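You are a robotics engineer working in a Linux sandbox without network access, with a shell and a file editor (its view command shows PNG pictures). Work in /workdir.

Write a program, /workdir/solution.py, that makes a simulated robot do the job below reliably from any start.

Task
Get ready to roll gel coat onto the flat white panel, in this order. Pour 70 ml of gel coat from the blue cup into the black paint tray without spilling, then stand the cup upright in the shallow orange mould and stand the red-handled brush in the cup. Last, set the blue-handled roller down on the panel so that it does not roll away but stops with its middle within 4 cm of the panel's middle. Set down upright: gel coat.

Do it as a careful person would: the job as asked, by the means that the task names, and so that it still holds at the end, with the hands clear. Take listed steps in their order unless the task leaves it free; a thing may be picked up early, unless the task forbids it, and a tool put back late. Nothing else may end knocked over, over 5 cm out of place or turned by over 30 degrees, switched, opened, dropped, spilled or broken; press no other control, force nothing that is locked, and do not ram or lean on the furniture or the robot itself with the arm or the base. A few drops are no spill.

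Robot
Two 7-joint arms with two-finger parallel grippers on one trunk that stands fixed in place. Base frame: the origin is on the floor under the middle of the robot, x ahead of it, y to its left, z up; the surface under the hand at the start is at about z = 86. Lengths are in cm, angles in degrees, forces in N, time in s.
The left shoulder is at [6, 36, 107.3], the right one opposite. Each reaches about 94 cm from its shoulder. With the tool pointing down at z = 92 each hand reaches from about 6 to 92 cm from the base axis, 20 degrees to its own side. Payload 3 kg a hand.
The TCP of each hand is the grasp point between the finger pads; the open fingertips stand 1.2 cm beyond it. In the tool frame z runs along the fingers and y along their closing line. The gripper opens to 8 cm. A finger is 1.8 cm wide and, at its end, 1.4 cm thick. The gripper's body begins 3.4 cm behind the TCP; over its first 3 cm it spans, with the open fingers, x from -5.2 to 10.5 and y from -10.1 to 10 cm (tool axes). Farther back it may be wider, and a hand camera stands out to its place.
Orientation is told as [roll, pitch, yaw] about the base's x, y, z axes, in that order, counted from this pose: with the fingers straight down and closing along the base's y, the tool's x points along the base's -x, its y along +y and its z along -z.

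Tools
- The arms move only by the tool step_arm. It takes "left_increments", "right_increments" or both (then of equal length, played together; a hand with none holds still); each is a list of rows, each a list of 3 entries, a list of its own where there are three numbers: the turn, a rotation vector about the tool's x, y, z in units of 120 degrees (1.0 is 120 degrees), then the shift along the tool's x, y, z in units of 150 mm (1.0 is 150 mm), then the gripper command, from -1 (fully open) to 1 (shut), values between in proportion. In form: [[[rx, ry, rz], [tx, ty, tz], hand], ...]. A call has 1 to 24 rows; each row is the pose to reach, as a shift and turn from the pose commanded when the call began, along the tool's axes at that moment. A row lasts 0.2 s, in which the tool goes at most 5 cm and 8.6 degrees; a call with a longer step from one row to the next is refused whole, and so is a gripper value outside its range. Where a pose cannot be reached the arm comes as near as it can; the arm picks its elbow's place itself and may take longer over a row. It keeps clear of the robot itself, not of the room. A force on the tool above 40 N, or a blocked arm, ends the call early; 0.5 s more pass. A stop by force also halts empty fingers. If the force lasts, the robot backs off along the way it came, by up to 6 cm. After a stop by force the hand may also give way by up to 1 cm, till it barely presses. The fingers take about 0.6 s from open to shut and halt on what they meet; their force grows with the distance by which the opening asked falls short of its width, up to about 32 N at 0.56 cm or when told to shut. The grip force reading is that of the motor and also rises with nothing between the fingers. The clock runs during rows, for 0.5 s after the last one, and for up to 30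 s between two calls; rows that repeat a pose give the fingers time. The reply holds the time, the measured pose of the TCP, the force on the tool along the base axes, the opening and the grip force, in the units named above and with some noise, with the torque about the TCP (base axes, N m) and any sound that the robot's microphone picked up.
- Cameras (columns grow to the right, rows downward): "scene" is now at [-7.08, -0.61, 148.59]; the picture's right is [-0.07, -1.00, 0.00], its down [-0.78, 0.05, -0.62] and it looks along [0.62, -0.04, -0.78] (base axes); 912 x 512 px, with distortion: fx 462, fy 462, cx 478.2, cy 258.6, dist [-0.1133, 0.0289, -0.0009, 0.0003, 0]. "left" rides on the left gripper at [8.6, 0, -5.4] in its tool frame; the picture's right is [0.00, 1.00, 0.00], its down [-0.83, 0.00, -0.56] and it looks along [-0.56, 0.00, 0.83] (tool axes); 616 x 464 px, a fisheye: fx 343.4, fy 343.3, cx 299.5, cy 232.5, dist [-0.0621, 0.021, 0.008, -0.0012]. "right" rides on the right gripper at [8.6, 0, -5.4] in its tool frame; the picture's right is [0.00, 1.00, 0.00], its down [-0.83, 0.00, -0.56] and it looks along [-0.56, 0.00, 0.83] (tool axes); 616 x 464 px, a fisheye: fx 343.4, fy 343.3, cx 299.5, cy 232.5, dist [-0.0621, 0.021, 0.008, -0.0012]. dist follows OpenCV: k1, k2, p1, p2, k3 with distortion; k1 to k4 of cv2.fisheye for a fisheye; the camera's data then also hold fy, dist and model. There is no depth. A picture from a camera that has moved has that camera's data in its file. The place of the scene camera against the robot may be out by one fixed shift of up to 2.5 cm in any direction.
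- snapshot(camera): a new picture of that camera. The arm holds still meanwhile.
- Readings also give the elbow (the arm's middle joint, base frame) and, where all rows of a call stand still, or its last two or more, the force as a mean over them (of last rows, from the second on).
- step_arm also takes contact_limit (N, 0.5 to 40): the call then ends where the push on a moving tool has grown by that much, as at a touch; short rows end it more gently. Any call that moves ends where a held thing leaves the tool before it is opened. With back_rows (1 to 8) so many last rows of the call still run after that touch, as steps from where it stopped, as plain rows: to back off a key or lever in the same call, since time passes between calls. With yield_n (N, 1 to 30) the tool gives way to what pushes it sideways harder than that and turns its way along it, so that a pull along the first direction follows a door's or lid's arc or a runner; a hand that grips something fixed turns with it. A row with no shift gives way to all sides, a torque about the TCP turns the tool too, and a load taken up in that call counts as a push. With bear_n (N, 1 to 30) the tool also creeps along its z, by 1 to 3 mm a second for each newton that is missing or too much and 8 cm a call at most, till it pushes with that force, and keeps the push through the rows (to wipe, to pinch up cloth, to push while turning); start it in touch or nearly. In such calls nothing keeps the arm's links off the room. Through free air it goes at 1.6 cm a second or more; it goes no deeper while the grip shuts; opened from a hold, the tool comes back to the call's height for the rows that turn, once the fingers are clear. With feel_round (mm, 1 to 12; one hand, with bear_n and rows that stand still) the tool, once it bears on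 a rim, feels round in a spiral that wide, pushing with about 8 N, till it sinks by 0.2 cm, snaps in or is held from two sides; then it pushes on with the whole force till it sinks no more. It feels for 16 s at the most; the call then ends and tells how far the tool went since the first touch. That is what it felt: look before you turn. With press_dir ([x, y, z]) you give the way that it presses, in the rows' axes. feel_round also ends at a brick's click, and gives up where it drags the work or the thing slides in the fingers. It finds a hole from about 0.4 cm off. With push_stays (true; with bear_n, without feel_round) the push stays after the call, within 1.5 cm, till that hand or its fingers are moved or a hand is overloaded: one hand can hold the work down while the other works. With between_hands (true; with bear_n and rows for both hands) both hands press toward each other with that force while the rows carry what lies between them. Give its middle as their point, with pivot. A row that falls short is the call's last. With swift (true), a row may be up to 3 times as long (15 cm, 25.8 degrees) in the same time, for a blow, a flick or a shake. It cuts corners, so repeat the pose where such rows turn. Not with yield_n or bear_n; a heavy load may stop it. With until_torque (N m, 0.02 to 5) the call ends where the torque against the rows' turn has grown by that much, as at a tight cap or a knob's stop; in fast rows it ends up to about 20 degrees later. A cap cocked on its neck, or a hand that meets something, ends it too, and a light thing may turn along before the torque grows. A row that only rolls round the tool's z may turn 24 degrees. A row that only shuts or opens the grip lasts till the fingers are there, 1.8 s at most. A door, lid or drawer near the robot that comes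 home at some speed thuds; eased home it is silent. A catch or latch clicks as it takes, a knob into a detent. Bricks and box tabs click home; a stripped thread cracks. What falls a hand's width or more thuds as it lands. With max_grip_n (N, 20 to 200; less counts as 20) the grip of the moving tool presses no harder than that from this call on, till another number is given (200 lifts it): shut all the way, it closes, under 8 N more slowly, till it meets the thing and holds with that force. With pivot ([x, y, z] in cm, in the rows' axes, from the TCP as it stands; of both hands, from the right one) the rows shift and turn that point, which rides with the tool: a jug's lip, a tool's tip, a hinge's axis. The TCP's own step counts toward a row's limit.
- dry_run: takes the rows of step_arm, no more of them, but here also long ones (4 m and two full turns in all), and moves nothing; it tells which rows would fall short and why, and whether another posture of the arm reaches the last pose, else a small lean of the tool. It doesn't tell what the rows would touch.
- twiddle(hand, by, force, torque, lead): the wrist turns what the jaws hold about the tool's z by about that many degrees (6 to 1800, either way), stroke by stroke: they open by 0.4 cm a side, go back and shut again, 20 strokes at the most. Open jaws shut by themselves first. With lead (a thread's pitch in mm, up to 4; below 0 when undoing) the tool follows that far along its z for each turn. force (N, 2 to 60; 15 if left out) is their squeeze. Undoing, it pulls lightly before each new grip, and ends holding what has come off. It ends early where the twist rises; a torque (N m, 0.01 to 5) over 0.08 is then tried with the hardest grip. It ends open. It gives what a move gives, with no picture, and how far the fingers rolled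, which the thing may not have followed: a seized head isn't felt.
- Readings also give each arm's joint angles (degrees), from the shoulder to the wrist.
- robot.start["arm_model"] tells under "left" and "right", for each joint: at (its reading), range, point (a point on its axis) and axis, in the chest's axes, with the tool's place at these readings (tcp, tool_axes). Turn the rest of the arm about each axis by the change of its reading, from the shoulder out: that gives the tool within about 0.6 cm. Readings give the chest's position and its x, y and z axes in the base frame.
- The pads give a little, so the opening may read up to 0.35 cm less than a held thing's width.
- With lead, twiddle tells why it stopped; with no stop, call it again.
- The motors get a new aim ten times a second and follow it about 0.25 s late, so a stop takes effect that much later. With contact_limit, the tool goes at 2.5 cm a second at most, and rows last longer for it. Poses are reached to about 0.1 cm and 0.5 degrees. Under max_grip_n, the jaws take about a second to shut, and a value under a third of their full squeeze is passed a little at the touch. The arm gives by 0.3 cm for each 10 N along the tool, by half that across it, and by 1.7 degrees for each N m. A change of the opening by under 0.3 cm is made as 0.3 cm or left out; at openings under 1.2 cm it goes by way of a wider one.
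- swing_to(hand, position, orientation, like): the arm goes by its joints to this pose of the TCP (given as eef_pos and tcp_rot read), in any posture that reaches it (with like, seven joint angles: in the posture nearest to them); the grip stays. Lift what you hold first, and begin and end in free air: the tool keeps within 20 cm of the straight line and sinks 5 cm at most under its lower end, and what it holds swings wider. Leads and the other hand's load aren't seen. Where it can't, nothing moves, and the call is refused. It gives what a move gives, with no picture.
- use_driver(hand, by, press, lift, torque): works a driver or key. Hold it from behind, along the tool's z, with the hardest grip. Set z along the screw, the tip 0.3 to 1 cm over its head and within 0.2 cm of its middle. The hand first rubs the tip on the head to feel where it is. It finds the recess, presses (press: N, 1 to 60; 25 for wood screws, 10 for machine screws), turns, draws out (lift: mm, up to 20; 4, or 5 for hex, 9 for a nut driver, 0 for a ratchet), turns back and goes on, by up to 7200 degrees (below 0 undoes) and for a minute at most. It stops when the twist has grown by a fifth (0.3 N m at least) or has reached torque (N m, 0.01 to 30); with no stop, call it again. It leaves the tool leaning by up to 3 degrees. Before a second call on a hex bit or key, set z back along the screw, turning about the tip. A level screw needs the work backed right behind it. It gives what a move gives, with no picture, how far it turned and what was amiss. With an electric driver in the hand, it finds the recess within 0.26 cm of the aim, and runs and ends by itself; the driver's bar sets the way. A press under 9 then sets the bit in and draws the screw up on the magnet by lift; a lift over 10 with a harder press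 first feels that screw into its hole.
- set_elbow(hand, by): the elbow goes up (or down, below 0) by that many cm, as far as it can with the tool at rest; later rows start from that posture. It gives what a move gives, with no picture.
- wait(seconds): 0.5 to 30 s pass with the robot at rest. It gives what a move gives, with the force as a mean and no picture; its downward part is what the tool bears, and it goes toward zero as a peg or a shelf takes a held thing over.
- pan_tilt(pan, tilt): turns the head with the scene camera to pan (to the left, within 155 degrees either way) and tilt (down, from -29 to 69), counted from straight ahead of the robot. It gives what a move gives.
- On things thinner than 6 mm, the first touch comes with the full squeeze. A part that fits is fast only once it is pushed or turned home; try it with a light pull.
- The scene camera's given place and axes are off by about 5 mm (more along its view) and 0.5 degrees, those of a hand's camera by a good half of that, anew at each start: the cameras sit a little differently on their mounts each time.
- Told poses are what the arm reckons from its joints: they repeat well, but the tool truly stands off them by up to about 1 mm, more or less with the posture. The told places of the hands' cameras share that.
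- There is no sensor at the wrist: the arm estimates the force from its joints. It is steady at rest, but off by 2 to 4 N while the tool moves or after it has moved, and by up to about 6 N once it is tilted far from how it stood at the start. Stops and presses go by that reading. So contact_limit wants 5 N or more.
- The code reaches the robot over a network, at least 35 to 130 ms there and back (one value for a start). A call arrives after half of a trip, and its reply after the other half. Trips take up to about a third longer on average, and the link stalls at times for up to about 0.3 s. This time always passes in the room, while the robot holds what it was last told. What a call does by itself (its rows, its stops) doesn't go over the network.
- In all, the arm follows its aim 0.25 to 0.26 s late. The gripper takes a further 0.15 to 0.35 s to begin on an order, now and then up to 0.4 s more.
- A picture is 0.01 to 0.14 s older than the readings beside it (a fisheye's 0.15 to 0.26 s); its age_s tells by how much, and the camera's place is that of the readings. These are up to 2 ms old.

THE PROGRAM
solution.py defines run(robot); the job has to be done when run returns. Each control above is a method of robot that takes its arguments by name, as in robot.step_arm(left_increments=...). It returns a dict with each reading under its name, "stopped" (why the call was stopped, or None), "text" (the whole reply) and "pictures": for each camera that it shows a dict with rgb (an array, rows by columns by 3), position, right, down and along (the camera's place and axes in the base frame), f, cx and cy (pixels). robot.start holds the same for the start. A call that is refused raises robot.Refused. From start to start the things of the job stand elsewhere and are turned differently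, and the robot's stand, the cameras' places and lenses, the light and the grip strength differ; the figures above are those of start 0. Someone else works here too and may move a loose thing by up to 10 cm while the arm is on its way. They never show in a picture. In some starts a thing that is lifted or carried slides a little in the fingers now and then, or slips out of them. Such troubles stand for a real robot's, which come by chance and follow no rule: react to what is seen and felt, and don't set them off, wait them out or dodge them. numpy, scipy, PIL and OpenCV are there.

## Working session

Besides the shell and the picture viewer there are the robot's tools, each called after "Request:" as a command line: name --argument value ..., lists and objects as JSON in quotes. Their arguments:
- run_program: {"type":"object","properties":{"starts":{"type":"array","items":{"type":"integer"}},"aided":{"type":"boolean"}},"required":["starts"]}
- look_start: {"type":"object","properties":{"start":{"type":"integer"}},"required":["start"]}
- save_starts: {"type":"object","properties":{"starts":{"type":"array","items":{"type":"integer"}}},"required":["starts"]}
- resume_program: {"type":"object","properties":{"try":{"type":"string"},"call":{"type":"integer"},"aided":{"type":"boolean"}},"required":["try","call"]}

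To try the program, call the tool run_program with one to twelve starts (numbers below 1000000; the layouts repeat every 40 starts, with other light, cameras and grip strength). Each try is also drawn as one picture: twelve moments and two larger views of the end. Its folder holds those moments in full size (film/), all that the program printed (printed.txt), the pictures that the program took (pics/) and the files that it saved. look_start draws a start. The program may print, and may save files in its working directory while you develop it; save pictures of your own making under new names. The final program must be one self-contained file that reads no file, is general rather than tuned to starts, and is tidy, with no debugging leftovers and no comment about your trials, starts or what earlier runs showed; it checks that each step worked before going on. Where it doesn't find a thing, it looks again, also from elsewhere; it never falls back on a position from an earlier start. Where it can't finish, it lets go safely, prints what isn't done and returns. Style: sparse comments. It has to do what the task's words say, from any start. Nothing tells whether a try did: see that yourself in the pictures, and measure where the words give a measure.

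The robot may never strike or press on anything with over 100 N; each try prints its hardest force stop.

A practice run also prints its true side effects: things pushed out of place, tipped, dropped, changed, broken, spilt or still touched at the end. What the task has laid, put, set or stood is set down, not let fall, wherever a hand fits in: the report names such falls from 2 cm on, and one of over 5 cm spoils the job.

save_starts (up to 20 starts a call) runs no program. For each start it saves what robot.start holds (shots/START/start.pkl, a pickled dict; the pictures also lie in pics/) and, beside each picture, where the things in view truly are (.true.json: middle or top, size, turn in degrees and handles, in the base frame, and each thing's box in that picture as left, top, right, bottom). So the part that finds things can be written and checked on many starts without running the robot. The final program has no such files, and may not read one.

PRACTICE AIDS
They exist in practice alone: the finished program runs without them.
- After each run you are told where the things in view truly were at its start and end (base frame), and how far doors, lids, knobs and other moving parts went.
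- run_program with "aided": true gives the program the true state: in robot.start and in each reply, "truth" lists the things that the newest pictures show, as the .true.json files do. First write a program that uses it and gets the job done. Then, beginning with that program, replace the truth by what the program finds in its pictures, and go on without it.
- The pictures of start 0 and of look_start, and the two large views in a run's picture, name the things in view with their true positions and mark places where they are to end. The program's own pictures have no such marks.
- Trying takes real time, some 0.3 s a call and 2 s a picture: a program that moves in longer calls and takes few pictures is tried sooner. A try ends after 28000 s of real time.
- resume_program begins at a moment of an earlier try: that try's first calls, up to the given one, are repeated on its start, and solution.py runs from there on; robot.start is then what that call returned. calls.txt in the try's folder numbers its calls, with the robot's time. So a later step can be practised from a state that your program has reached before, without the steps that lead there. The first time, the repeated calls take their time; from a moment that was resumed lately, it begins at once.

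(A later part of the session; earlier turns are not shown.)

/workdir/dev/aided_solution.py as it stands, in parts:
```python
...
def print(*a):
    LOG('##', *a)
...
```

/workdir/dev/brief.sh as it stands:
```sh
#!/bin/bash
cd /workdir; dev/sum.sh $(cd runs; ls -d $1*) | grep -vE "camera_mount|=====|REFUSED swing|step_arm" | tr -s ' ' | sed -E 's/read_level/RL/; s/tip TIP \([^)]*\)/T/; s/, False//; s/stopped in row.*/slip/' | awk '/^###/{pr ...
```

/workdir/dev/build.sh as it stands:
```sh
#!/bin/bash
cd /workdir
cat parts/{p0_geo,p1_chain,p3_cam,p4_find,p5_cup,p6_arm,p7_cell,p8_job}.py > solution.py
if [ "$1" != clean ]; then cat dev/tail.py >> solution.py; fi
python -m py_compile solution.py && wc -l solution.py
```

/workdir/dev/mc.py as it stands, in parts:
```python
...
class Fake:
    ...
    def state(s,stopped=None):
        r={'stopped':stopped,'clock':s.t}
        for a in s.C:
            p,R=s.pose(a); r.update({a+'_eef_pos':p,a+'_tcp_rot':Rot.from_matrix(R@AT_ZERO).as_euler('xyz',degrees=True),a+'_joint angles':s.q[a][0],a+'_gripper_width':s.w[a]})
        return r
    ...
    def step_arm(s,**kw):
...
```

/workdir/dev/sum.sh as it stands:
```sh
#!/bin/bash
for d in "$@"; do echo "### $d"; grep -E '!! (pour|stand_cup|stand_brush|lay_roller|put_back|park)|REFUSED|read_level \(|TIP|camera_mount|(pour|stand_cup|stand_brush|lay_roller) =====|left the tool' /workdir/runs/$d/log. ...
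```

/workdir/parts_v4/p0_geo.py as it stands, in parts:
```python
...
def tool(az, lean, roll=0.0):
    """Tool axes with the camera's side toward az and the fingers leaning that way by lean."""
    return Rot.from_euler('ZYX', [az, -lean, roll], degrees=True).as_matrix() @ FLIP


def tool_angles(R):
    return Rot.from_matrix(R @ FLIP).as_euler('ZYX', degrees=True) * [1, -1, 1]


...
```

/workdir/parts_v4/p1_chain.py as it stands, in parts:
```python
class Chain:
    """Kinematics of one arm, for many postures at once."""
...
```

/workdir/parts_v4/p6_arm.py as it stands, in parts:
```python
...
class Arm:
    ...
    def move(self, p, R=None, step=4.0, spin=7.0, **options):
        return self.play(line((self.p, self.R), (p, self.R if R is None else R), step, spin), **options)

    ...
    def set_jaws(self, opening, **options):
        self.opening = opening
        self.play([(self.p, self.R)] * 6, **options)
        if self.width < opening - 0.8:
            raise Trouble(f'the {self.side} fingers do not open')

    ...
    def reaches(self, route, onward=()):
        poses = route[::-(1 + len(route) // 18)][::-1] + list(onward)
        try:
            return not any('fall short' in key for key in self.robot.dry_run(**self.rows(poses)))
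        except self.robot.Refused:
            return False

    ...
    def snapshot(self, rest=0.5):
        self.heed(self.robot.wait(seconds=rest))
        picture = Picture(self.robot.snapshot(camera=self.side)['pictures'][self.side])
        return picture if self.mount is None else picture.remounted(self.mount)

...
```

```bash
cd /workdir; cat > solution.py <<'E'
def run(robot):
    print(robot.start['text'][:900])
    r = robot.snapshot(camera='left')
    print([(t['centre'], t.get('tilt')) for t in r['truth'] if t['name'] == 'gel coat cup'])
E
```

```text
(no output)
```

Request:
resume_program --try "035_start34" --call 57 --aided true

```text
start 34: the program ran to its end; ended at 81 s after 1 calls; force stops 0; side effects: cup tipped; cup was dropped, not set down; picture: runs/037_start34/film.png
truly, at the start (base frame, cm): gel coat cup middle [46.2, 7.1, 91.0], turned -29.0 degrees; paint tray middle [47.3, -19.0, 89.2], turned -11.0 degrees; mould top [66.5, 25.0, 86.6], turned -90.0 degrees; laminating brush middle [34.0, 32.4, 86.8], turned -118.0 degrees; resin roller middle [51.2, -58.3, 87.2], turned -27.0 degrees; fibreglass panel middle [77.0, -23.0, 86.6], turned 0.0 degrees; hatch mould middle [66.5, 25.0, 87.3], turned -90.0 degrees; fume fan vanes middle [98.4, -12.1, 112.5], turned to 0.0 degrees (shut 0.0, open 180.0)
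truly, at the end (base frame, cm): gel coat cup middle [37.3, -10.2, 89.7], turned -6.0 degrees; paint tray middle [47.3, -19.0, 89.2], turned -11.0 degrees; mould top [66.5, 25.0, 86.6], turned -90.0 degrees; laminating brush middle [34.0, 32.4, 86.8], turned -118.0 degrees; resin roller middle [51.2, -58.3, 87.2], turned -27.0 degrees; fibreglass panel middle [77.0, -23.0, 86.6], turned 0.0 degrees; hatch mould middle [66.5, 25.0, 87.3], turned -90.0 degrees
truly, parts that move: fume fan vanes turns from 0 (shut) to 180 (open) degrees: 0 at the start, 0 to 0 on the way, 0 at the end
clock: 80.6
left_eef_pos: [42.43, -8.22, 104.75]
left_tcp_rot: [0.5, 35.0, -126.2]
left_contact_force: [-1.4, -1.8, -2.2]
left_moment: [0.16, -0.3, 0.33]
left_gripper_width: 1.07
left_gripper_force: 0.0
left_joint angles: [54.1, 13.5, 7.0, 105.7, -33.9, 79.1, -53.2]
left_elbow: [14.21, 23.0, 136.11]
right_eef_pos: [31.96, -67.96, 125.94]
right_tcp_rot: [-0.3, -0.2, -30.0]
right_contact_force: [-0.8, 0.2, 0.4]
right_moment: [0.04, -0.17, 0.07]
right_gripper_width: 8.0
right_gripper_force: 0.2
right_joint angles: [-49.9, -25.9, -0.7, 117.3, -0.5, 88.3, -20.5]
right_elbow: [1.8, -31.2, 139.29]
left joints allow a turn about the tool's z of: [160.0, -170.0]
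chest position: [0.0, -0.03, 107.31]
chest axes: [[1.0, 0.0, -0.0001], [0.0, 1.0, 0.0001], [0.0001, -0.0001, 1.0]]
head pan, tilt: [0.9, 43.3]
stopped in row 10 (left hand): the held thing left the tool; the commanded pose is now the meas
[([37.3, -10.2, 89.7], 85)]
```

```bash
cd /workdir; cat > solution.py <<'E'
import numpy as np
from scipy.spatial.transform import Rotation as Rot
def run(robot):
    s = robot.start
    for i in range(22):
        R = Rot.from_euler('xyz', s['left_tcp_rot'], degrees=True).as_matrix() @ np.diag([-1., 1, -1])
        d = R.T @ np.array([-0.24, -1, 0]) / 15
        s = robot.step_arm(left_increments=[[[0, 0, 0], (d * k / 2).tolist(), 1] for k in (1, 2)])
        r = robot.snapshot(camera='left')
        c = [t for t in r['truth'] if t['name'] == 'gel coat cup']
        print(s['clock'], s['left_eef_pos'], s['left_gripper_width'], s['left_gripper_force'], (s['stopped'] or '')[:60], c and (c[0]['centre'], c[0].get('tilt')))
        if s['left_gripper_width'] < 3: break
E
```

```text
(no output)
```

Request:
resume_program --try "035_start34" --call 55 --aided true

```text
start 34: the program ran to its end; ended at 93 s after 28 calls; force stops 0; side effects: cup tipped; cup was dropped, not set down; picture: runs/038_start34/film.png
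truly, at the start (base frame, cm): gel coat cup middle [46.2, 7.1, 91.0], turned -29.0 degrees; paint tray middle [47.3, -19.0, 89.2], turned -11.0 degrees; mould top [66.5, 25.0, 86.6], turned -90.0 degrees; laminating brush middle [34.0, 32.4, 86.8], turned -118.0 degrees; resin roller middle [51.2, -58.3, 87.2], turned -27.0 degrees; fibreglass panel middle [77.0, -23.0, 86.6], turned 0.0 degrees; hatch mould middle [66.5, 25.0, 87.3], turned -90.0 degrees; fume fan vanes middle [98.4, -12.1, 112.5], turned to 0.0 degrees (shut 0.0, open 180.0)
truly, at the end (base frame, cm): gel coat cup middle [42.6, -11.5, 89.7], turned -12.0 degrees; paint tray middle [47.3, -19.0, 89.2], turned -11.0 degrees; mould top [66.5, 25.0, 86.6], turned -90.0 degrees; laminating brush middle [34.0, 32.4, 86.8], turned -118.0 degrees; resin roller middle [51.2, -58.3, 87.2], turned -27.0 degrees; fibreglass panel middle [77.0, -23.0, 86.6], turned 0.0 degrees; hatch mould middle [66.5, 25.0, 87.3], turned -90.0 degrees
truly, parts that move: fume fan vanes turns from 0 (shut) to 180 (open) degrees: 0 at the start, 0 to 0 on the way, 0 at the end
77.4 [45.92, 5.91, 104.57] 7.19 24.7  ([46.0, 6.0, 101.0], 0)
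78.6 [45.63, 4.95, 104.59] 7.19 24.8  ([45.7, 5.1, 101.0], 0)
79.8 [45.38, 4.0, 104.58] 7.19 24.8  ([45.5, 4.1, 101.0], 0)
80.9 [45.16, 2.97, 104.6] 7.19 24.7  ([45.2, 3.1, 101.0], 0)
82.2 [44.9, 1.94, 104.54] 7.19 24.8  ([45.0, 2.1, 101.0], 0)
83.3 [44.66, 0.98, 104.57] 7.19 24.4  ([44.8, 1.1, 101.0], 0)
84.5 [44.44, 0.0, 104.6] 7.19 24.8  ([44.5, 0.1, 101.0], 0)
85.7 [44.2, -1.11, 104.57] 7.19 24.7  ([44.3, -1.0, 101.0], 0)
86.8 [43.96, -2.07, 104.56] 7.19 25.2  ([44.0, -1.9, 101.0], 0)
88.0 [43.7, -3.09, 104.57] 7.19 25.0  ([43.8, -3.0, 101.0], 0)
89.1 [43.5, -4.09, 104.58] 7.19 24.7  ([43.6, -4.0, 101.0], 0)
90.2 [43.23, -5.12, 104.62] 7.19 24.9  ([43.3, -5.0, 101.0], 0)
91.8 [42.99, -6.14, 104.64] 6.18 0.0 stopped in row 2 (left hand): the held thing left the tool;  ([42.7, -11.5, 89.7], 85)
93.0 [42.78, -7.12, 104.63] 0.0 17.2  ([42.6, -11.5, 89.7], 85)
```

```bash
cd /workdir; cat parts/{p0_geo,p1_chain,p3_cam,p4_find,p5_cup,p6_arm,p7_cell,p8_job}.py > solution.py; cat >> solution.py <<'E'

def run(robot):
    first = robot.start
    class C: pass
    c = C(); c.robot = robot; c.state = first
    Chain.__init__ = lambda *a: None
    arm = Arm(c, 'left')
    az = tool_angles(arm.R)[0]
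    cup = np.array([46.2, 7.1, 86])
    R = tool(az, 5)
    arm.move(arm.p + 6 * UP)
    arm.move(cup + 14 * UP, R, step=2)
    arm.move(cup + 7.15 * UP, R, step=1)
    arm.set_jaws(0, max_grip_n=200)
    arm.move(arm.p + 10 * UP, step=1)
    for i in range(12):
        try:
            arm.move(arm.p + [-0.48, -2, 0], step=1)
        except Trouble as e:
            print(e)
        r = robot.snapshot(camera='left')
        t = [t for t in r['truth'] if t['name'] == 'gel coat cup']
        print(c.state['clock'], arm.p, arm.width, c.state['left_gripper_force'], t and (t[0]['centre'], t[0].get('tilt')))
        if arm.width < 3: break
E
```

```text
(no output)
```

Request:
resume_program --try "035_start34" --call 46 --aided true

```text
start 34: the program ran to its end; ended at 91 s after 29 calls; force stops 0; side effects: cup is still touched; picture: runs/039_start34/film.png
truly, at the start (base frame, cm): gel coat cup middle [46.2, 7.1, 91.0], turned -29.0 degrees; paint tray middle [47.3, -19.0, 89.2], turned -11.0 degrees; mould top [66.5, 25.0, 86.6], turned -90.0 degrees; laminating brush middle [34.0, 32.4, 86.8], turned -118.0 degrees; resin roller middle [51.2, -58.3, 87.2], turned -27.0 degrees; fibreglass panel middle [77.0, -23.0, 86.6], turned 0.0 degrees; hatch mould middle [66.5, 25.0, 87.3], turned -90.0 degrees; fume fan vanes middle [98.4, -12.1, 112.5], turned to 0.0 degrees (shut 0.0, open 180.0)
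truly, at the end (base frame, cm): gel coat cup middle [40.6, -16.9, 97.4], turned -23.0 degrees; paint tray middle [47.3, -19.0, 89.2], turned -11.0 degrees; mould top [66.5, 25.0, 86.6], turned -90.0 degrees; laminating brush middle [34.0, 32.4, 86.8], turned -118.0 degrees; resin roller middle [51.2, -58.3, 87.2], turned -27.0 degrees; fibreglass panel middle [77.0, -23.0, 86.6], turned 0.0 degrees
truly, parts that move: fume fan vanes turns from 0 (shut) to 180 (open) degrees: 0 at the start, 0 to 0 on the way, 0 at the end; vent cock turns from 0 (shut) to 90 (open) degrees: 0 at the start, 0 to 0 on the way, 0 at the end; vice jaw slides from 0 (shut) to 80 (open) mm: 0 at the start, 0 to 0 on the way, 0 at the end; left carton flap turns from 0 (shut) to 190 (open) degrees: 200.2 at the start, 200.2 to 200.2 on the way, 200.2 at the end; roller drum turns from 0 (shut) to 360 (open) degrees: 0.9 at the start, 0.9 to 0.9 on the way, 0.9 at the end; pump switch turns from 0 (shut) to 90 (open) degrees: 0 at the start, 0 to 0 on the way, 0 at the end; catalyst pump slides from 0 (shut) to 13 (open) mm: -0 at the start, -0 to -0 on the way, -0 at the end
75.1 [ 45.66   5.02 103.15] 6.96 24.7 ([45.7, 5.0, 101.0], 0)
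76.5 [ 45.2    3.06 103.16] 6.96 25.2 ([45.2, 3.1, 101.0], 0)
77.8 [ 44.76   1.05 103.15] 6.96 24.6 ([44.8, 1.1, 100.9], 0)
79.2 [ 44.24  -0.95 103.18] 6.96 24.5 ([44.3, -0.9, 101.0], 0)
80.5 [ 43.79  -2.91 103.15] 6.96 25.1 ([43.8, -2.9, 100.9], 0)
82.0 [ 43.29  -5.01 103.18] 6.96 24.7 ([43.3, -5.0, 101.0], 0)
84.0 [ 42.83  -6.91 103.24] 7.16 24.8 ([43.0, -6.9, 97.5], 5)
85.4 [ 42.41  -8.99 103.15] 7.16 24.6 ([42.6, -8.9, 97.4], 5)
86.8 [ 41.85 -10.88 103.14] 7.16 25.4 ([42.0, -10.9, 97.4], 5)
88.1 [ 41.37 -12.97 103.13] 7.16 24.6 ([41.5, -12.9, 97.4], 5)
89.5 [ 40.97 -14.96 103.13] 7.16 25.0 ([41.1, -14.9, 97.4], 5)
90.8 [ 40.48 -16.97 103.1 ] 7.16 24.4 ([40.6, -16.9, 97.4], 5)
```

```bash
cd /workdir; dev/build.sh
```

```text
1543 solution.py
```

Request:
run_program --starts '[69,71,80,81,83,84,86,89]' --aided true

```text
start 69: the program ran to its end; ended at 716 s after 419 calls; force stops 0; side effects: none; picture: runs/040_start69/film.png
truly, at the start (base frame, cm): gel coat cup middle [61.5, 19.4, 91.0], turned -102.0 degrees; paint tray middle [36.0, -3.9, 89.2], turned 94.0 degrees; mould top [61.5, 40.0, 86.6], turned -90.0 degrees; laminating brush middle [31.5, 43.7, 86.8], turned 94.0 degrees; resin roller middle [55.0, -37.2, 87.2], turned 99.0 degrees; fibreglass panel middle [68.1, -9.5, 86.6], turned 39.0 degrees; hatch mould middle [61.5, 40.0, 87.3], turned -90.0 degrees; roller drum middle [53.6, -25.0, 87.2], turned to 0.9 degrees (shut 0.0, open 360.0)
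truly, at the end (base frame, cm): gel coat cup middle [61.6, 40.0, 91.6], turned -102.0 degrees; paint tray middle [36.0, -3.9, 89.2], turned 94.0 degrees; mould top [61.5, 40.0, 86.6], turned -90.0 degrees; laminating brush middle [61.7, 39.8, 98.0], turned -71.0 degrees; resin roller middle [66.3, -8.4, 88.4], turned -15.0 degrees; fibreglass panel middle [68.1, -9.5, 86.6], turned 39.0 degrees; front carton flap middle [42.0, -85.3, 97.9], turned to 214.2 degrees (shut 0.0, open 190.0); rubber mallet middle [38.0, -74.7, 88.6], turned -94.0 degrees; left carton flap middle [64.1, -60.0, 99.0], turned to 200.2 degrees (shut 0.0, open 190.0); wiring bag middle [63.4, -77.2, 96.7]
truly, parts that move: roller drum turns from 0 (shut) to 360 (open) degrees: 0.9 at the start, 0.9 to 6 on the way, 6 at the end; left carton flap turns from 0 (shut) to 190 (open) degrees: 200.2 at the start, 200.2 to 200.2 on the way, 200.2 at the end; front carton flap turns from 0 (shut) to 190 (open) degrees: 214.2 at the start, 214.2 to 214.2 on the way, 214.2 at the end; vent cock turns from 0 (shut) to 90 (open) degrees: 0 at the start, 0 to 0 on the way, 0 at the end; catalyst pump slides from 0 (shut) to 13 (open) mm: -0 at the start, -0 to -0 on the way, -0 at the end; resin scale tare button slides from 0 (shut) to 2 (open) mm: -0 at the start, -0 to -0 on the way, -0 at the end; fume fan vanes turns from 0 (shut) to 180 (open) degrees: 0 at the start, 0 to 0 on the way, 0 at the end; fume fan speed dial turns from 0 (shut) to 120 (open) degrees: 0 at the start, 0 to 0 on the way, 0 at the end
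Poured 68 ml.
All done.

start 71: the program ran to its end; ended at 407 s after 242 calls; force stops 0; side effects: none; picture: runs/040_start71/film.png
truly, at the start (base frame, cm): gel coat cup middle [53.6, 8.8, 91.0], turned 22.0 degrees; paint tray middle [43.0, -19.0, 89.2], turned 174.0 degrees; mould top [57.8, 47.3, 86.6], turned 60.0 degrees; laminating brush middle [38.9, 23.9, 86.8], turned 169.0 degrees; resin roller middle [42.8, -45.7, 87.2], turned -3.0 degrees; fibreglass panel middle [73.6, -1.3, 86.6], turned -173.0 degrees; mixing cup middle [86.5, 29.0, 91.0], turned -90.0 degrees; hatch mould middle [57.8, 47.3, 87.3], turned 60.0 degrees; mixing cup middle [84.5, 39.0, 91.0], turned -90.0 degrees; resin jug middle [83.3, 53.0, 93.2], turned 100.0 degrees; fume fan vanes middle [98.4, -7.1, 112.5], turned to 0.0 degrees (shut 0.0, open 180.0); roller drum middle [55.0, -47.0, 87.2], turned to 1.3 degrees (shut 0.0, open 360.0)
truly, at the end (base frame, cm): gel coat cup middle [57.8, 47.2, 91.6], turned 55.0 degrees; paint tray middle [43.0, -19.0, 89.2], turned 174.0 degrees; mould top [57.8, 47.3, 86.6], turned 60.0 degrees; laminating brush middle [57.8, 47.1, 98.0], turned -62.0 degrees; resin roller middle [72.8, 0.4, 88.4], turned -48.0 degrees; fibreglass panel middle [73.6, -1.3, 86.6], turned -173.0 degrees; vice jaw middle [30.0, 87.0, 93.0], slid to 0.0 (shut 0.0, open 8.0); front carton flap middle [47.0, -95.3, 97.9], turned to 214.2 degrees (shut 0.0, open 190.0)
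truly, parts that move: fume fan vanes turns from 0 (shut) to 180 (open) degrees: 0 at the start, 0 to 0 on the way, 0 at the end; roller drum turns from 0 (shut) to 360 (open) degrees: 1.3 at the start, -27.7 to 82.5 on the way, 82.5 at the end; left carton flap turns from 0 (shut) to 190 (open) degrees: 200.2 at the start, 200.2 to 200.2 on the way, 200.2 at the end; front carton flap turns from 0 (shut) to 190 (open) degrees: 214.2 at the start, 214.2 to 214.2 on the way, 214.2 at the end; vice jaw slides from 0 (shut) to 80 (open) mm: 0 at the start, 0 to 0 on the way, 0 at the end; vent cock turns from 0 (shut) to 90 (open) degrees: 0 at the start, 0 to 0 on the way, 0 at the end; pump switch turns from 0 (shut) to 90 (open) degrees: 0 at the start, 0 to 0 on the way, 0 at the end; fume fan speed dial turns from 0 (shut) to 120 (open) degrees: 0 at the start, 0 to 0 on the way, 0 at the end
Poured 68 ml.
All done.

start 80: the program ran to its end; ended at 726 s after 450 calls; force stops 0; side effects: none; picture: runs/040_start80/film.png
truly, at the start (base frame, cm): gel coat cup middle [50.6, 17.1, 91.0], turned 160.0 degrees; paint tray middle [45.7, -4.9, 89.2], turned 173.0 degrees; mould top [59.4, 35.1, 86.6], turned 177.0 degrees; laminating brush middle [34.0, 32.5, 86.8], turned -91.0 degrees; resin roller middle [57.5, -49.1, 87.2], turned -26.0 degrees; fibreglass panel middle [76.3, -1.8, 86.6], turned 165.0 degrees; hatch mould middle [59.4, 35.1, 87.3], turned 177.0 degrees
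truly, at the end (base frame, cm): gel coat cup middle [59.5, 35.0, 91.6], turned 168.0 degrees; paint tray middle [45.7, -4.9, 89.2], turned 173.0 degrees; mould top [59.4, 35.1, 86.6], turned 177.0 degrees; laminating brush middle [59.6, 34.8, 98.0], turned -60.0 degrees; resin roller middle [76.4, -3.8, 88.4], turned 115.0 degrees; fibreglass panel middle [76.3, -1.8, 86.6], turned 165.0 degrees; front carton flap middle [47.0, -95.3, 97.9], turned to 214.2 degrees (shut 0.0, open 190.0)
truly, parts that move: vice jaw slides from 0 (shut) to 80 (open) mm: 0 at the start, 0 to 0 on the way, 0 at the end; left carton flap turns from 0 (shut) to 190 (open) degrees: 200.2 at the start, 200.2 to 200.2 on the way, 200.2 at the end; roller drum turns from 0 (shut) to 360 (open) degrees: 0.9 at the start, 0.9 to 34.5 on the way, 34.5 at the end; front carton flap turns from 0 (shut) to 190 (open) degrees: 214.2 at the start, 214.2 to 214.2 on the way, 214.2 at the end; vent cock turns from 0 (shut) to 90 (open) degrees: 0 at the start, 0 to 0 on the way, 0 at the end; resin scale tare button slides from 0 (shut) to 2 (open) mm: -0 at the start, -0 to -0 on the way, -0 at the end; fume fan speed dial turns from 0 (shut) to 120 (open) degrees: 0 at the start, 0 to 0 on the way, 0 at the end; pump switch turns from 0 (shut) to 90 (open) degrees: 0 at the start, 0 to 0 on the way, 0 at the end
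Poured 69 ml.
All done.

start 81: the program ran to its end; ended at 440 s after 252 calls; force stops 0; side effects: none; picture: runs/040_start81/film.png
truly, at the start (base frame, cm): gel coat cup middle [35.0, 15.0, 91.0], turned -90.0 degrees; paint tray middle [40.0, -10.0, 89.2], turned -90.0 degrees; mould top [55.8, 29.8, 86.6], turned 80.0 degrees; laminating brush middle [26.7, 29.6, 86.8], turned -159.0 degrees; resin roller middle [37.0, -42.9, 87.2], turned 72.0 degrees; fibreglass panel middle [65.6, -7.0, 86.6], turned -177.0 degrees; hatch mould middle [55.8, 29.8, 87.3], turned 80.0 degrees; fume fan vanes middle [88.5, -2.1, 112.5], turned to 0.0 degrees (shut 0.0, open 180.0)
truly, at the end (base frame, cm): gel coat cup middle [56.1, 29.6, 91.6], turned -101.0 degrees; paint tray middle [40.0, -10.0, 89.2], turned -90.0 degrees; mould top [55.8, 29.8, 86.6], turned 80.0 degrees; laminating brush middle [56.5, 31.5, 97.8], turned -104.0 degrees; resin roller middle [64.2, -8.2, 88.4], turned 55.0 degrees; fibreglass panel middle [65.6, -7.0, 86.6], turned -177.0 degrees; front carton flap middle [37.0, -90.3, 97.9], turned to 214.2 degrees (shut 0.0, open 190.0); left carton flap middle [59.1, -65.0, 99.0], turned to 200.2 degrees (shut 0.0, open 190.0); wiring bag middle [58.4, -82.2, 96.7]; rubber mallet middle [33.0, -79.7, 88.6], turned -94.0 degrees; wiring bag middle [58.3, -82.2, 92.8], turned -89.0 degrees
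truly, parts that move: fume fan vanes turns from 0 (shut) to 180 (open) degrees: 0 at the start, 0 to 0 on the way, 0 at the end; vent cock turns from 0 (shut) to 90 (open) degrees: 0 at the start, 0 to 0 on the way, 0 at the end; left carton flap turns from 0 (shut) to 190 (open) degrees: 200.2 at the start, 200.2 to 200.2 on the way, 200.2 at the end; front carton flap turns from 0 (shut) to 190 (open) degrees: 214.2 at the start, 214.2 to 214.2 on the way, 214.2 at the end; pump switch turns from 0 (shut) to 90 (open) degrees: 0 at the start, 0 to 0 on the way, 0 at the end; catalyst pump slides from 0 (shut) to 13 (open) mm: -0 at the start, -0 to -0 on the way, -0 at the end; resin scale tare button slides from 0 (shut) to 2 (open) mm: -0 at the start, -0 to -0 on the way, -0 at the end; roller drum turns from 0 (shut) to 360 (open) degrees: 0.9 at the start, 0.9 to 5.5 on the way, 5.5 at the end
Poured 70 ml.
All done.

start 83: the program ran to its end; ended at 462 s after 264 calls; force stops 0; side effects: none; picture: runs/040_start83/film.png
truly, at the start (base frame, cm): gel coat cup middle [45.0, 5.0, 91.0], turned -90.0 degrees; paint tray middle [44.1, -18.1, 89.2], turned -178.0 degrees; mould top [65.2, 18.2, 86.6], turned -105.0 degrees; laminating brush middle [39.6, 19.7, 86.8], turned -44.0 degrees; resin roller middle [44.5, -58.9, 87.2], turned 172.0 degrees; fibreglass panel middle [75.0, -23.5, 86.6], turned 67.0 degrees; hatch mould middle [65.2, 18.2, 87.3], turned -105.0 degrees; roller drum middle [32.4, -56.6, 87.2], turned to 1.3 degrees (shut 0.0, open 360.0); mixing cup middle [86.5, 24.0, 91.0], turned -90.0 degrees; fume fan vanes middle [98.5, -12.1, 112.5], turned to 0.0 degrees (shut 0.0, open 180.0)
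truly, at the end (base frame, cm): gel coat cup middle [65.2, 18.2, 91.6], turned -99.0 degrees; paint tray middle [44.1, -18.1, 89.2], turned -178.0 degrees; mould top [65.2, 18.2, 86.6], turned -105.0 degrees; laminating brush middle [65.3, 18.1, 98.0], turned 88.0 degrees; resin roller middle [74.8, -22.1, 88.4], turned -57.0 degrees; fibreglass panel middle [75.0, -23.5, 86.6], turned 67.0 degrees
truly, parts that move: roller drum turns from 0 (shut) to 360 (open) degrees: 1.3 at the start, -2.3 to 2.4 on the way, -2.3 at the end; fume fan vanes turns from 0 (shut) to 180 (open) degrees: 0 at the start, 0 to 0 on the way, 0 at the end; vent cock turns from 0 (shut) to 90 (open) degrees: 0 at the start, 0 to 0 on the way, 0 at the end; pump switch turns from 0 (shut) to 90 (open) degrees: 0 at the start, 0 to 0 on the way, 0 at the end; catalyst pump slides from 0 (shut) to 13 (open) mm: -0 at the start, -0 to -0 on the way, -0 at the end; resin scale tare button slides from 0 (shut) to 2 (open) mm: -0 at the start, -0 to -0 on the way, -0 at the end; fume fan speed dial turns from 0 (shut) to 120 (open) degrees: 0 at the start, 0 to 0 on the way, 0 at the end; left carton flap turns from 0 (shut) to 190 (open) degrees: 200.2 at the start, 200.2 to 200.2 on the way, 200.2 at the end
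Poured 69 ml.
All done.

start 84: the program ran to its end; ended at 425 s after 267 calls; force stops 0; side effects: none; picture: runs/040_start84/film.png
truly, at the start (base frame, cm): gel coat cup middle [45.1, 21.6, 91.0], turned -91.0 degrees; paint tray middle [37.2, -28.9, 89.2], turned -179.0 degrees; mould top [61.5, 25.0, 86.6], turned -90.0 degrees; laminating brush middle [30.7, 12.7, 86.8], turned -47.0 degrees; resin roller middle [43.9, -56.5, 87.2], turned -167.0 degrees; fibreglass panel middle [72.7, -13.6, 86.6], turned 6.0 degrees; hatch mould middle [61.5, 25.0, 87.3], turned -90.0 degrees; mixing cup middle [81.5, 24.0, 91.0], turned -90.0 degrees; fume fan vanes middle [93.5, -12.1, 112.5], turned to 0.0 degrees (shut 0.0, open 180.0); mixing cup middle [79.5, 34.0, 91.0], turned -90.0 degrees; catalyst pump middle [102.4, 25.0, 113.1], slid to -0.0 (shut 0.0, open 1.3); resin jug middle [78.3, 48.0, 93.2], turned 100.0 degrees; pump collar middle [106.3, 25.0, 105.5], turned -90.0 degrees
truly, at the end (base frame, cm): gel coat cup middle [61.4, 24.8, 91.6], turned -99.0 degrees; paint tray middle [37.2, -28.9, 89.2], turned -179.0 degrees; mould top [61.5, 25.0, 86.6], turned -90.0 degrees; laminating brush middle [61.5, 24.7, 98.0], turned 94.0 degrees; resin roller middle [71.3, -15.0, 88.4], turned 61.0 degrees; fibreglass panel middle [72.7, -13.6, 86.6], turned 6.0 degrees; left carton flap middle [64.1, -75.0, 99.0], turned to 200.2 degrees (shut 0.0, open 190.0); front carton flap middle [42.0, -100.3, 97.9], turned to 214.2 degrees (shut 0.0, open 190.0)
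truly, parts that move: fume fan vanes turns from 0 (shut) to 180 (open) degrees: 0 at the start, 0 to 0 on the way, 0 at the end; catalyst pump slides from 0 (shut) to 13 (open) mm: -0 at the start, -0 to -0 on the way, -0 at the end; vent cock turns from 0 (shut) to 90 (open) degrees: 0 at the start, 0 to 0 on the way, 0 at the end; pump switch turns from 0 (shut) to 90 (open) degrees: 0 at the start, 0 to 0 on the way, 0 at the end; left carton flap turns from 0 (shut) to 190 (open) degrees: 200.2 at the start, 200.2 to 200.2 on the way, 200.2 at the end; roller drum turns from 0 (shut) to 360 (open) degrees: 0.9 at the start, 0.7 to 9.9 on the way, 7.7 at the end; front carton flap turns from 0 (shut) to 190 (open) degrees: 214.2 at the start, 214.2 to 214.2 on the way, 214.2 at the end; resin scale tare button slides from 0 (shut) to 2 (open) mm: -0 at the start, -0 to -0 on the way, -0 at the end
Poured 71 ml.
All done.

start 86: the program ran to its end; ended at 599 s after 369 calls; force stops 0; side effects: none; picture: runs/040_start86/film.png
truly, at the start (base frame, cm): gel coat cup middle [42.2, 3.6, 91.0], turned 86.0 degrees; paint tray middle [36.8, -19.9, 89.2], turned 173.0 degrees; mould top [53.9, 25.3, 86.6], turned -2.0 degrees; laminating brush middle [31.1, 17.8, 86.8], turned -88.0 degrees; resin roller middle [33.9, -47.9, 87.2], turned -18.0 degrees; fibreglass panel middle [66.5, -23.6, 86.6], turned -170.0 degrees; roller drum middle [45.4, -52.2, 87.2], turned to 1.2 degrees (shut 0.0, open 360.0); hatch mould middle [53.9, 25.3, 87.3], turned -2.0 degrees
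truly, at the end (base frame, cm): gel coat cup middle [54.0, 25.4, 91.6], turned 105.0 degrees; paint tray middle [36.8, -19.9, 89.2], turned 173.0 degrees; mould top [53.9, 25.3, 86.6], turned -2.0 degrees; laminating brush middle [54.0, 25.6, 98.0], turned 82.0 degrees; resin roller middle [65.2, -24.8, 88.4], turned 66.0 degrees; fibreglass panel middle [66.5, -23.6, 86.6], turned -170.0 degrees; left carton flap middle [64.1, -75.0, 99.0], turned to 200.2 degrees (shut 0.0, open 190.0); front carton flap middle [42.0, -100.3, 97.9], turned to 214.2 degrees (shut 0.0, open 190.0)
truly, parts that move: roller drum turns from 0 (shut) to 360 (open) degrees: 1.2 at the start, 1.2 to 612.7 on the way, 612.7 at the end; vent cock turns from 0 (shut) to 90 (open) degrees: 0 at the start, 0 to 0 on the way, 0 at the end; left carton flap turns from 0 (shut) to 190 (open) degrees: 200.2 at the start, 200.2 to 200.2 on the way, 200.2 at the end; front carton flap turns from 0 (shut) to 190 (open) degrees: 214.2 at the start, 214.2 to 214.2 on the way, 214.2 at the end; pump switch turns from 0 (shut) to 90 (open) degrees: 0 at the start, 0 to 0 on the way, 0 at the end; resin scale tare button slides from 0 (shut) to 2 (open) mm: -0 at the start, -0 to -0 on the way, -0 at the end; fume fan vanes turns from 0 (shut) to 180 (open) degrees: 0 at the start, 0 to 0 on the way, 0 at the end; vice jaw slides from 0 (shut) to 80 (open) mm: 0 at the start, 0 to 0 on the way, 0 at the end
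Poured 69 ml.
All done.

start 89: the program ran to its end; ended at 581 s after 355 calls; force stops 0; side effects: none; picture: runs/040_start89/film.png
truly, at the start (base frame, cm): gel coat cup middle [45.8, 9.4, 91.0], turned -5.0 degrees; paint tray middle [31.7, -14.9, 89.2], turned 7.0 degrees; mould top [56.5, 30.0, 86.6], turned -90.0 degrees; laminating brush middle [38.4, 32.5, 86.8], turned 104.0 degrees; resin roller middle [46.3, -47.7, 87.2], turned 21.0 degrees; fibreglass panel middle [61.1, -18.3, 86.6], turned 172.0 degrees; hatch mould middle [56.5, 30.0, 87.3], turned -90.0 degrees; mixing cup middle [76.5, 29.0, 91.0], turned -90.0 degrees; mixing cup middle [74.5, 39.0, 91.0], turned -90.0 degrees; fume fan vanes middle [88.4, -7.1, 112.5], turned to 0.0 degrees (shut 0.0, open 180.0); catalyst pump middle [97.4, 30.0, 113.1], slid to -0.0 (shut 0.0, open 1.3)
truly, at the end (base frame, cm): gel coat cup middle [56.3, 29.7, 91.6], turned 1.0 degrees; paint tray middle [31.7, -14.9, 89.2], turned 7.0 degrees; mould top [56.5, 30.0, 86.6], turned -90.0 degrees; laminating brush middle [56.3, 29.7, 98.0], turned -83.0 degrees; resin roller middle [60.6, -16.5, 88.4], turned -63.0 degrees; fibreglass panel middle [61.1, -18.3, 86.6], turned 172.0 degrees; left carton flap middle [59.1, -70.0, 99.0], turned to 200.2 degrees (shut 0.0, open 190.0); front carton flap middle [37.0, -95.3, 97.9], turned to 214.2 degrees (shut 0.0, open 190.0); wiring bag middle [58.3, -87.2, 96.7]; rubber mallet middle [33.0, -84.7, 88.6], turned -94.0 degrees
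truly, parts that move: fume fan vanes turns from 0 (shut) to 180 (open) degrees: 0 at the start, 0 to 0 on the way, 0 at the end; catalyst pump slides from 0 (shut) to 13 (open) mm: -0 at the start, -0 to -0 on the way, -0 at the end; vent cock turns from 0 (shut) to 90 (open) degrees: 0 at the start, 0 to 0 on the way, 0 at the end; pump switch turns from 0 (shut) to 90 (open) degrees: 0 at the start, 0 to 0 on the way, 0 at the end; left carton flap turns from 0 (shut) to 190 (open) degrees: 200.2 at the start, 200.2 to 200.2 on the way, 200.2 at the end; roller drum turns from 0 (shut) to 360 (open) degrees: 0.9 at the start, -3.7 to 0.9 on the way, -3.7 at the end; front carton flap turns from 0 (shut) to 190 (open) degrees: 214.2 at the start, 214.2 to 214.2 on the way, 214.2 at the end; vacuum pot lid turns from 0 (shut) to 98 (open) degrees: -0 at the start, -0 to -0 on the way, -0 at the end
Poured 68 ml.
All done.
```

```bash
cd /workdir; dev/brief.sh 040 | sed -E 's/RL \([0-9.]+\) ; //g; s/T [0-9.]+ ; //g' | cut -c1-600; echo; grep -H "left the tool" runs/040*/log.txt | cut -c6-200 | sed -E 's/log.txt://; s/\[[-0-9 ]+\] F.*//' | grep -v '!!'; grep -E "dry_run short|!! |pick =====" runs/040_start69/log.txt | cut -c1-260 | sed -E 's/\[.reaches.*\] //' | awk '{k=substr($0,1,14); if(k!=p || c<2) print; c=(k==p)?c+1:0; p=k}' | head -40
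```

```text
040_start69  !! stand_brush Short the right arm fell short; !! stand_brush Trouble the right arm has no way there;
040_start71  RL (66.0) ;
040_start80  !! pour Trouble the cup slipped out; !! stand_brush Trouble the brush slipped out; !! lay_roller Trouble the roller slipped out; !! lay_roller Trouble the roller slipped out; !! lay_roller Trouble the roller slipped out;
040_start81  RL (64.3) ;
040_start83  RL (65.2) ;
040_start84  RL (63.1) ;
040_start86  !! lay_roller Trouble the right arm has no way there; !! lay_roller Trouble the right arm has no way there;
040_start89  !! stand_brush Short the right arm fell short; !! stand_brush Trouble the right arm has no way there;

040_start80/[  62.2 #51]    step_arm l 11 play<move<pick<take_cup [ 50.66  16.86 100.91] 
040_start80/[ 303.7 #199]    step_arm l 5 play<move<pick<pick_handle [34.05 36.26 92.1 ] 
040_start80/[ 473.4 #303]    step_arm r 5 play<move<pick<pick_handle [ 54.06 -48.03  92.13] 
040_start80/[ 548.1 #346]    step_arm r 6 play<move<draw_out<pick [ 57.32 -41.47  92.75] 
040_start80/[ 611.6 #386]    step_arm r 5 play<move<pick<pick_handle [ 56.46 -43.51  91.44] 
[  77.5 #57] pick ===== True (0.4s)
[ 277.4 #169] dry_run short right hand would fall short: row 5, 6, 7, 8 (row 5: the arm is stretched; short by 0.5 cm and 3.0 degrees; another posture of the arm reaches the last pose)
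[ 294.3 #178] !! go Short the right arm fell short
[ 294.3 #178] !! pick Short the right arm fell short
[ 294.3 #178] !! stand_brush Short the right arm fell short
[ 373.8 #225] pick ===== True (0.6s)
[ 375.2 #227] dry_run short right hand would fall short: row 4, 5, 6, 7, 8, 9, 10, 11, 12, 13, 14, 15 (row 4: the arm is stretched; short by 0.3 cm and 2.0 degrees; another posture of the arm reaches the last pose)
[ 375.2 #228] dry_run short right hand would fall short: row 4, 5, 6, 7, 8, 9, 10, 11, 12, 13, 14 (row 4: the arm is stretched; short by 1.3 cm and 11.0 degrees; another posture of the arm reaches the last pose)
[ 375.2 #229] dry_run short right hand would fall short: row 4, 5, 6, 7, 8, 9, 10, 11, 12, 13, 14 (row 4: the arm is stretched; short by 0.6 cm and 4.0 degrees; another posture of the arm reaches the last pose)
[ 375.2 #230] dry_run short right hand would fall short: row 5, 6, 7, 8, 9, 10, 11, 12, 13 (row 5: the arm is stretched; short by 0.9 cm and 7.0 degrees; no clear posture reaches the last pose from here)
[ 375.2 #230] !! go Trouble the right arm has no way there
[ 375.2 #230] !! stand_brush Trouble the right arm has no way there
[ 464.9 #278] pick ===== True (0.5s)
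[ 538.2 #315] pick ===== False (0.6s)
[ 556.3 #328] pick ===== True (0.5s)
[ 655.4 #389] pick ===== True (0.5s)
```

```bash
cd /workdir; show(){ awk -v a=$2 -v b=$3 '{match($0,/#[0-9]+/); n=substr($0,RSTART+1,RLENGTH-1)+0; if(n>=a&&n<=b) print}' runs/$1/log.txt | grep -vE "search|snap |!! (go|pick|stand|lay)" | sed -E 's/ F \[.*//; s/play<//; s/step_arm/S/; s/\{.*//; s/ +/ /g; s/would fall short: row ([0-9]+)[0-9, ]*/short/' | cut -c1-170; }; show 040_start69 166 182; echo; show 040_start69 212 232; echo; grep -n '!! ' runs/040_start89/log.txt runs/040_start86/log.txt | cut -c1-120
```

```text
[ 276.2 #166] S r 8 travel<go<view [ 35.07 30.06 109.65] [ 50 26 15 84 12 61 -63]
[ 276.2 #166] go right k 63 cost 2.45 best 2.45 n 4 / 133 tool [-58.7 -19.8 -0.4] (0.1s)
[ 277.4 #169] dry_run short ['reaches', 'go', 'view', 'calibrate'] right hand short(row 5: the arm is stretched; short by 0.5 cm and 3.0 degrees; another posture of the a
[ 280.5 #171] S r 10 travel<go<view [ 33.99 35.59 109.27] [ 63 53 15 35 -12 93 -99]
[ 283.1 #172] S r 10 travel<go<view [ 32.57 41.38 108.66] [ 76 45 -5 54 -8 64 -144]
[ 283.1 #172] go right k 17 cost 2.91 best 2.89 n 12 / 133 tool [40. 20.1 -0.2] (0.1s)
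[ 284.2 #174] camera_mount [ 0.17 0.17 0.2 -0.02 0.15 0.13] (1.0s)
[ 287.2 #175] S r 6 set_jaws<pick<pick_handle [ 32.57 41.38 108.64] [ 76 45 -5 54 -8 64 -144]
[ 290.9 #177] S r 15 travel<go<pick [ 40.78 10.56 108.12] [ 69 -4 -16 130 1 31 -186]
[ 294.3 #178] S r 14 travel<go<pick [ 39.39 20.22 108.11] [ 164 -47 -92 111 -53 49 -171]
[ 297.8 #180] S l 6 set_jaws<put_back [ 32.15 68.03 126.04] [-50 -26 -1 117 0 88 -21]
[ 297.8 #180] put_back ===== None (0.0s)
[ 301.2 #182] S r 6 set_jaws<put_back [ 39.39 20.21 108.11] [ 164 -47 -92 111 -53 49 -171]
[ 301.2 #182] put_back ===== None (0.0s)

[ 352.3 #212] S r 12 travel<go<pick [ 66.22 -20.96 116.36] [ 2 8 17 98 -15 71 -108]
[ 355.3 #213] S r 12 travel<go<pick [ 56.37 15.03 111.97] [ 15 22 37 92 -25 53 -149]
[ 356.8 #214] swing_to r 0 straighten<travel<go<pick [ 56.36 15.02 112. ] [ 35 19 14 92 -14 51 -155]
[ 359.8 #215] S r 12 travel<go<pick [ 31.66 39.92 101.62] [ 46 42 32 79 -16 41 -197]
[ 359.8 #215] go right k 2 cost 6.05 best 6.05 n 4 / 5 tool [93.6 25.3 -0.2] (0.1s)
[ 362.1 #216] S r 6 set_jaws<pick<pick_handle [ 31.68 39.9 101.62] [ 46 42 32 79 -16 41 -197]
[ 363.2 #218] follow brush True [31.49 43.58 86. 93.67] 
[ 365.9 #219] S r 6 move<pick<pick_handle [31.68 39.75 90.59] [ 34 60 50 79 -48 38 -182]
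[ 367.0 #221] follow brush True [31.48 43.68 86. 93.62] 
[ 368.1 #222] S r 1 move<pick<pick_handle [31.76 39.88 90.3 ] [ 34 61 50 78 -47 38 -183]
[ 369.9 #223] S r 6 move<pick<pick_handle [31.73 39.87 87.64] [ 35 63 48 78 -48 36 -182]
[ 372.2 #224] S r 6 set_jaws<pick<pick_handle [31.72 39.87 87.62] [ 35 63 48 78 -48 36 -182]
[ 373.8 #225] S r 5 move<pick<pick_handle [31.71 39.85 92.11] [ 34 59 51 79 -47 39 -183]
[ 373.8 #225] pick ===== True (0.6s)
[ 375.2 #226] swing_to r 0 straighten<go<stand_brush [31.73 39.85 92.13] [ 44 51 35 80 -26 33 -192]
[ 375.2 #227] dry_run short ['reaches', 'go', 'stand_brush'] right hand short(row 4: the arm is stretched; short by 0.3 cm and 2.0 degrees; another posture of the arm rea
[ 375.2 #228] dry_run short ['reaches', 'go', 'stand_brush'] right hand short(row 4: the arm is stretched; short by 1.3 cm and 11.0 degrees; another posture of the arm re
[ 375.2 #229] dry_run short ['reaches', 'go', 'stand_brush'] right hand short(row 4: the arm is stretched; short by 0.6 cm and 4.0 degrees; another posture of the arm rea
[ 375.2 #230] dry_run short ['reaches', 'go', 'stand_brush'] right hand short(row 5: the arm is stretched; short by 0.9 cm and 7.0 degrees; no clear posture reaches the l
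[ 379.2 #232] S l 6 set_jaws<put_back [ 31.97 68.02 126.1 ] [-50 -26 0 117 0 88 -20]
[ 379.2 #232] put_back ===== None (0.0s)

runs/040_start89/log.txt:208:[ 310.9 #183] !! go Short the right arm fell short
runs/040_start89/log.txt:209:[ 310.9 #183] !! pick Short the right arm fell short
runs/040_start89/log.txt:210:[ 310.9 #183] !! stand_brush Short the right arm fell short
runs/040_start89/log.txt:259:[ 374.1 #229] !! go Trouble the right arm has no way there
runs/040_start89/log.txt:260:[ 374.1 #229] !! pick Trouble the right arm has no way there
runs/040_start89/log.txt:261:[ 374.1 #229] !! stand_brush Trouble the right arm has no way there
runs/040_start86/log.txt:275:[ 363.7 #236] !! go Trouble the right arm has no way there
runs/040_start86/log.txt:276:[ 363.7 #236] !! lay_roller Trouble the right arm has no way there
runs/040_start86/log.txt:338:[ 458.8 #291] !! go Trouble the right arm has no way there
runs/040_start86/log.txt:339:[ 458.8 #291] !! lay_roller Trouble the right arm has no way there
```

```bash
cd /workdir; cat > dev/show.sh <<'E'
#!/bin/bash
awk -v a=$2 -v b=$3 '{match($0,/#[0-9]+/); n=substr($0,RSTART+1,RLENGTH-1)+0; if(n>=a&&n<=b) print}' /workdir/runs/$1/log.txt | grep -vE "search|snap |set_jaws|follow|!! (pick|stand|lay)" | sed -E 's/ F \[.*//; s/play<//; s/step_arm/S/; s/\{.*//; s/ +/ /g; s/\[.reaches[^]]*\] //; s/(right|left) hand would fall short: row ([0-9]+)[0-9, ]*/short/; s/another posture of the arm.*//; s/^\[ ?[0-9.]+ //' | cut -c1-150
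E
chmod +x dev/show.sh; dev/show.sh 040_start89 176 188; echo; dev/show.sh 040_start89 219 229; echo;  dev/show.sh 040_start86 222 243; echo; dev/show.sh 040_start86 326 350 | grep -v dry_run
```

```text
#177] S r 14 travel<go<view [ 34.14 26.89 108.81] [ 63 24 6 84 -13 70 -99]
#177] go right k 37 cost 2.32 best 2.32 n 64 / 133 tool [-8.2 9.7 0.2] (0.0s)
#179] camera_mount [ 0.47 -0.01 -0.42 -0.27 0.07 0.26] (0.9s)
#182] S r 13 travel<go<pick [ 28.78 17.4 108.39] [ 59 -3 8 125 -7 41 -158]
#183] S r 13 travel<go<pick [ 29.17 21.03 107.97] [ 164 -33 -92 120 -28 41 -198]
#183] !! go Short the right arm fell short
#185] put_back ===== None (0.0s)
#187] put_back ===== None (0.0s)
#188] swing_to r 0 straighten<go<retreat<park [ 29.14 21.06 108. ] [ 164 -35 -91 119 -32 42 -196]

#219] dry_run short short(row 14: joint 1 at its end (1 is at the shoulder); short by 8.8 cm and 0.0 degrees; 
#221] S r 13 travel<go<pick [ 53.6 -59.85 122.32] [-21 -4 -4 100 -5 86 -58]
#222] S r 13 travel<go<pick [ 59.21 -31.4 117.62] [ -2 -8 10 113 -10 71 -105]
#223] S r 12 travel<go<pick [ 50.11 -6.18 113.34] [ 14 -14 20 129 -2 47 -157]
#224] swing_to r 0 straighten<travel<go<pick [ 50.16 -6.17 113.36] [ 35 -13 0 129 -9 48 -152]
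#225] dry_run short short(row 9: joint 1 at its end (1 is at the shoulder); short by 3.6 cm and 0.0 degrees; 
#226] dry_run short short(row 10: joint 1 at its end (1 is at the shoulder); short by 2.7 cm and 0.0 degrees; 
#227] dry_run short short(row 9: joint 1 at its end (1 is at the shoulder); short by 4.5 cm and 0.0 degrees; 
#228] dry_run short short(row 10: joint 1 at its end (1 is at the shoulder); short by 1.8 cm and 0.0 degrees; 
#229] dry_run short short(row 9: joint 1 at its end (1 is at the shoulder); short by 6.4 cm and 0.0 degrees; 
#229] !! go Trouble the right arm has no way there

#224] S r 6 move<pick<pick_handle [ 36.98 -50.41 90.7 ] [-12 -2 -11 145 -5 66 -5]
#227] S r 1 move<pick<pick_handle [ 37. -50.33 90.29] [-12 -1 -11 146 -5 65 -5]
#228] S r 6 move<pick<pick_handle [ 36.92 -50.45 87.62] [-12 3 -11 146 -4 61 -6]
#230] S r 5 move<pick<pick_handle [ 36.85 -50.41 92.15] [-12 -3 -11 145 -5 69 -5]
#230] pick ===== True (0.4s)
#232] S r 11 travel<go<carry [ 51.31 -57.09 105.1 ] [-13 12 -11 104 -3 94 -9]
#233] S r 11 travel<go<carry [ 55.81 -39.54 104.99] [ 1 8 2 110 -17 88 -30]
#234] S r 11 travel<go<carry [ 64.08 -28.57 99.83] [ 8 22 8 99 -25 81 -41]
#234] go right k 1 cost 1.56 best 1.56 n 8 / 8 tool [-114.3 29.8 -0.6] (0.1s)
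#236] !! go Trouble the right arm has no way there
#238] put_back ===== None (0.0s)
#240] S r 11 move<rise<put_back [ 64.14 -28.57 114.99] [ 9 17 8 84 -24 100 -48]
#242] S r 13 travel<go<retreat [ 55.49 -42.86 110.79] [ -1 7 -1 103 -14 97 -28]
#243] S r 13 travel<go<retreat [ 44.22 -53.63 105.92] [-11 -2 -11 121 -4 91 -8]

#328] S r 12 travel<go<pick [ 55.56 -43.27 108.47] [ 11 9 -16 104 -8 95 -21]
#329] S r 11 travel<go<pick [ 37.07 -50.73 101.71] [ 4 -14 -26 139 -9 84 -2]
#330] swing_to r 0 straighten<travel<go<pick [ 37.05 -50.74 101.69] [-21 -13 -2 139 -4 84 -6]
#330] go right k 21 cost 12.24 best 12.24 n 31 / 48 tool [165.2 29.8 0.2] (0.1s)
#334] S r 6 move<pick<pick_handle [ 37.12 -50.54 90.65] [-21 -1 -2 145 -4 66 -5]
#337] S r 1 move<pick<pick_handle [ 36.95 -50.38 90.34] [-21 -1 -2 145 -5 66 -5]
#338] S r 6 move<pick<pick_handle [ 37.05 -50.49 87.64] [-21 3 -2 146 -4 61 -5]
#340] S r 5 move<pick<pick_handle [ 37.01 -50.48 92.11] [-21 -3 -2 145 -4 68 -6]
#340] pick ===== True (0.4s)
#342] S r 11 travel<go<carry [ 51.26 -57.04 105.07] [-20 12 -3 104 -4 94 -8]
#343] S r 11 travel<go<carry [ 55.86 -39.54 105.08] [ -7 8 10 110 -17 88 -29]
#344] S r 11 travel<go<carry [ 64.05 -28.31 99.85] [ -1 23 19 99 -29 82 -39]
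#344] go right k 1 cost 5.55 best 5.55 n 8 / 8 tool [-114.1 29.9 -0.3] (0.1s)
#347] S r 19 move<lower<lay [ 64.17 -28.47 90.37] [ -1 30 17 102 -32 73 -34]
#348] S r 17 move<lower<lay [ 64.16 -28.35 88.71] [ 0 32 16 102 -33 72 -33]
#350] S r 9 move<release<lay [ 64.08 -28.4 97.68] [ -1 24 18 100 -30 80 -38]
```

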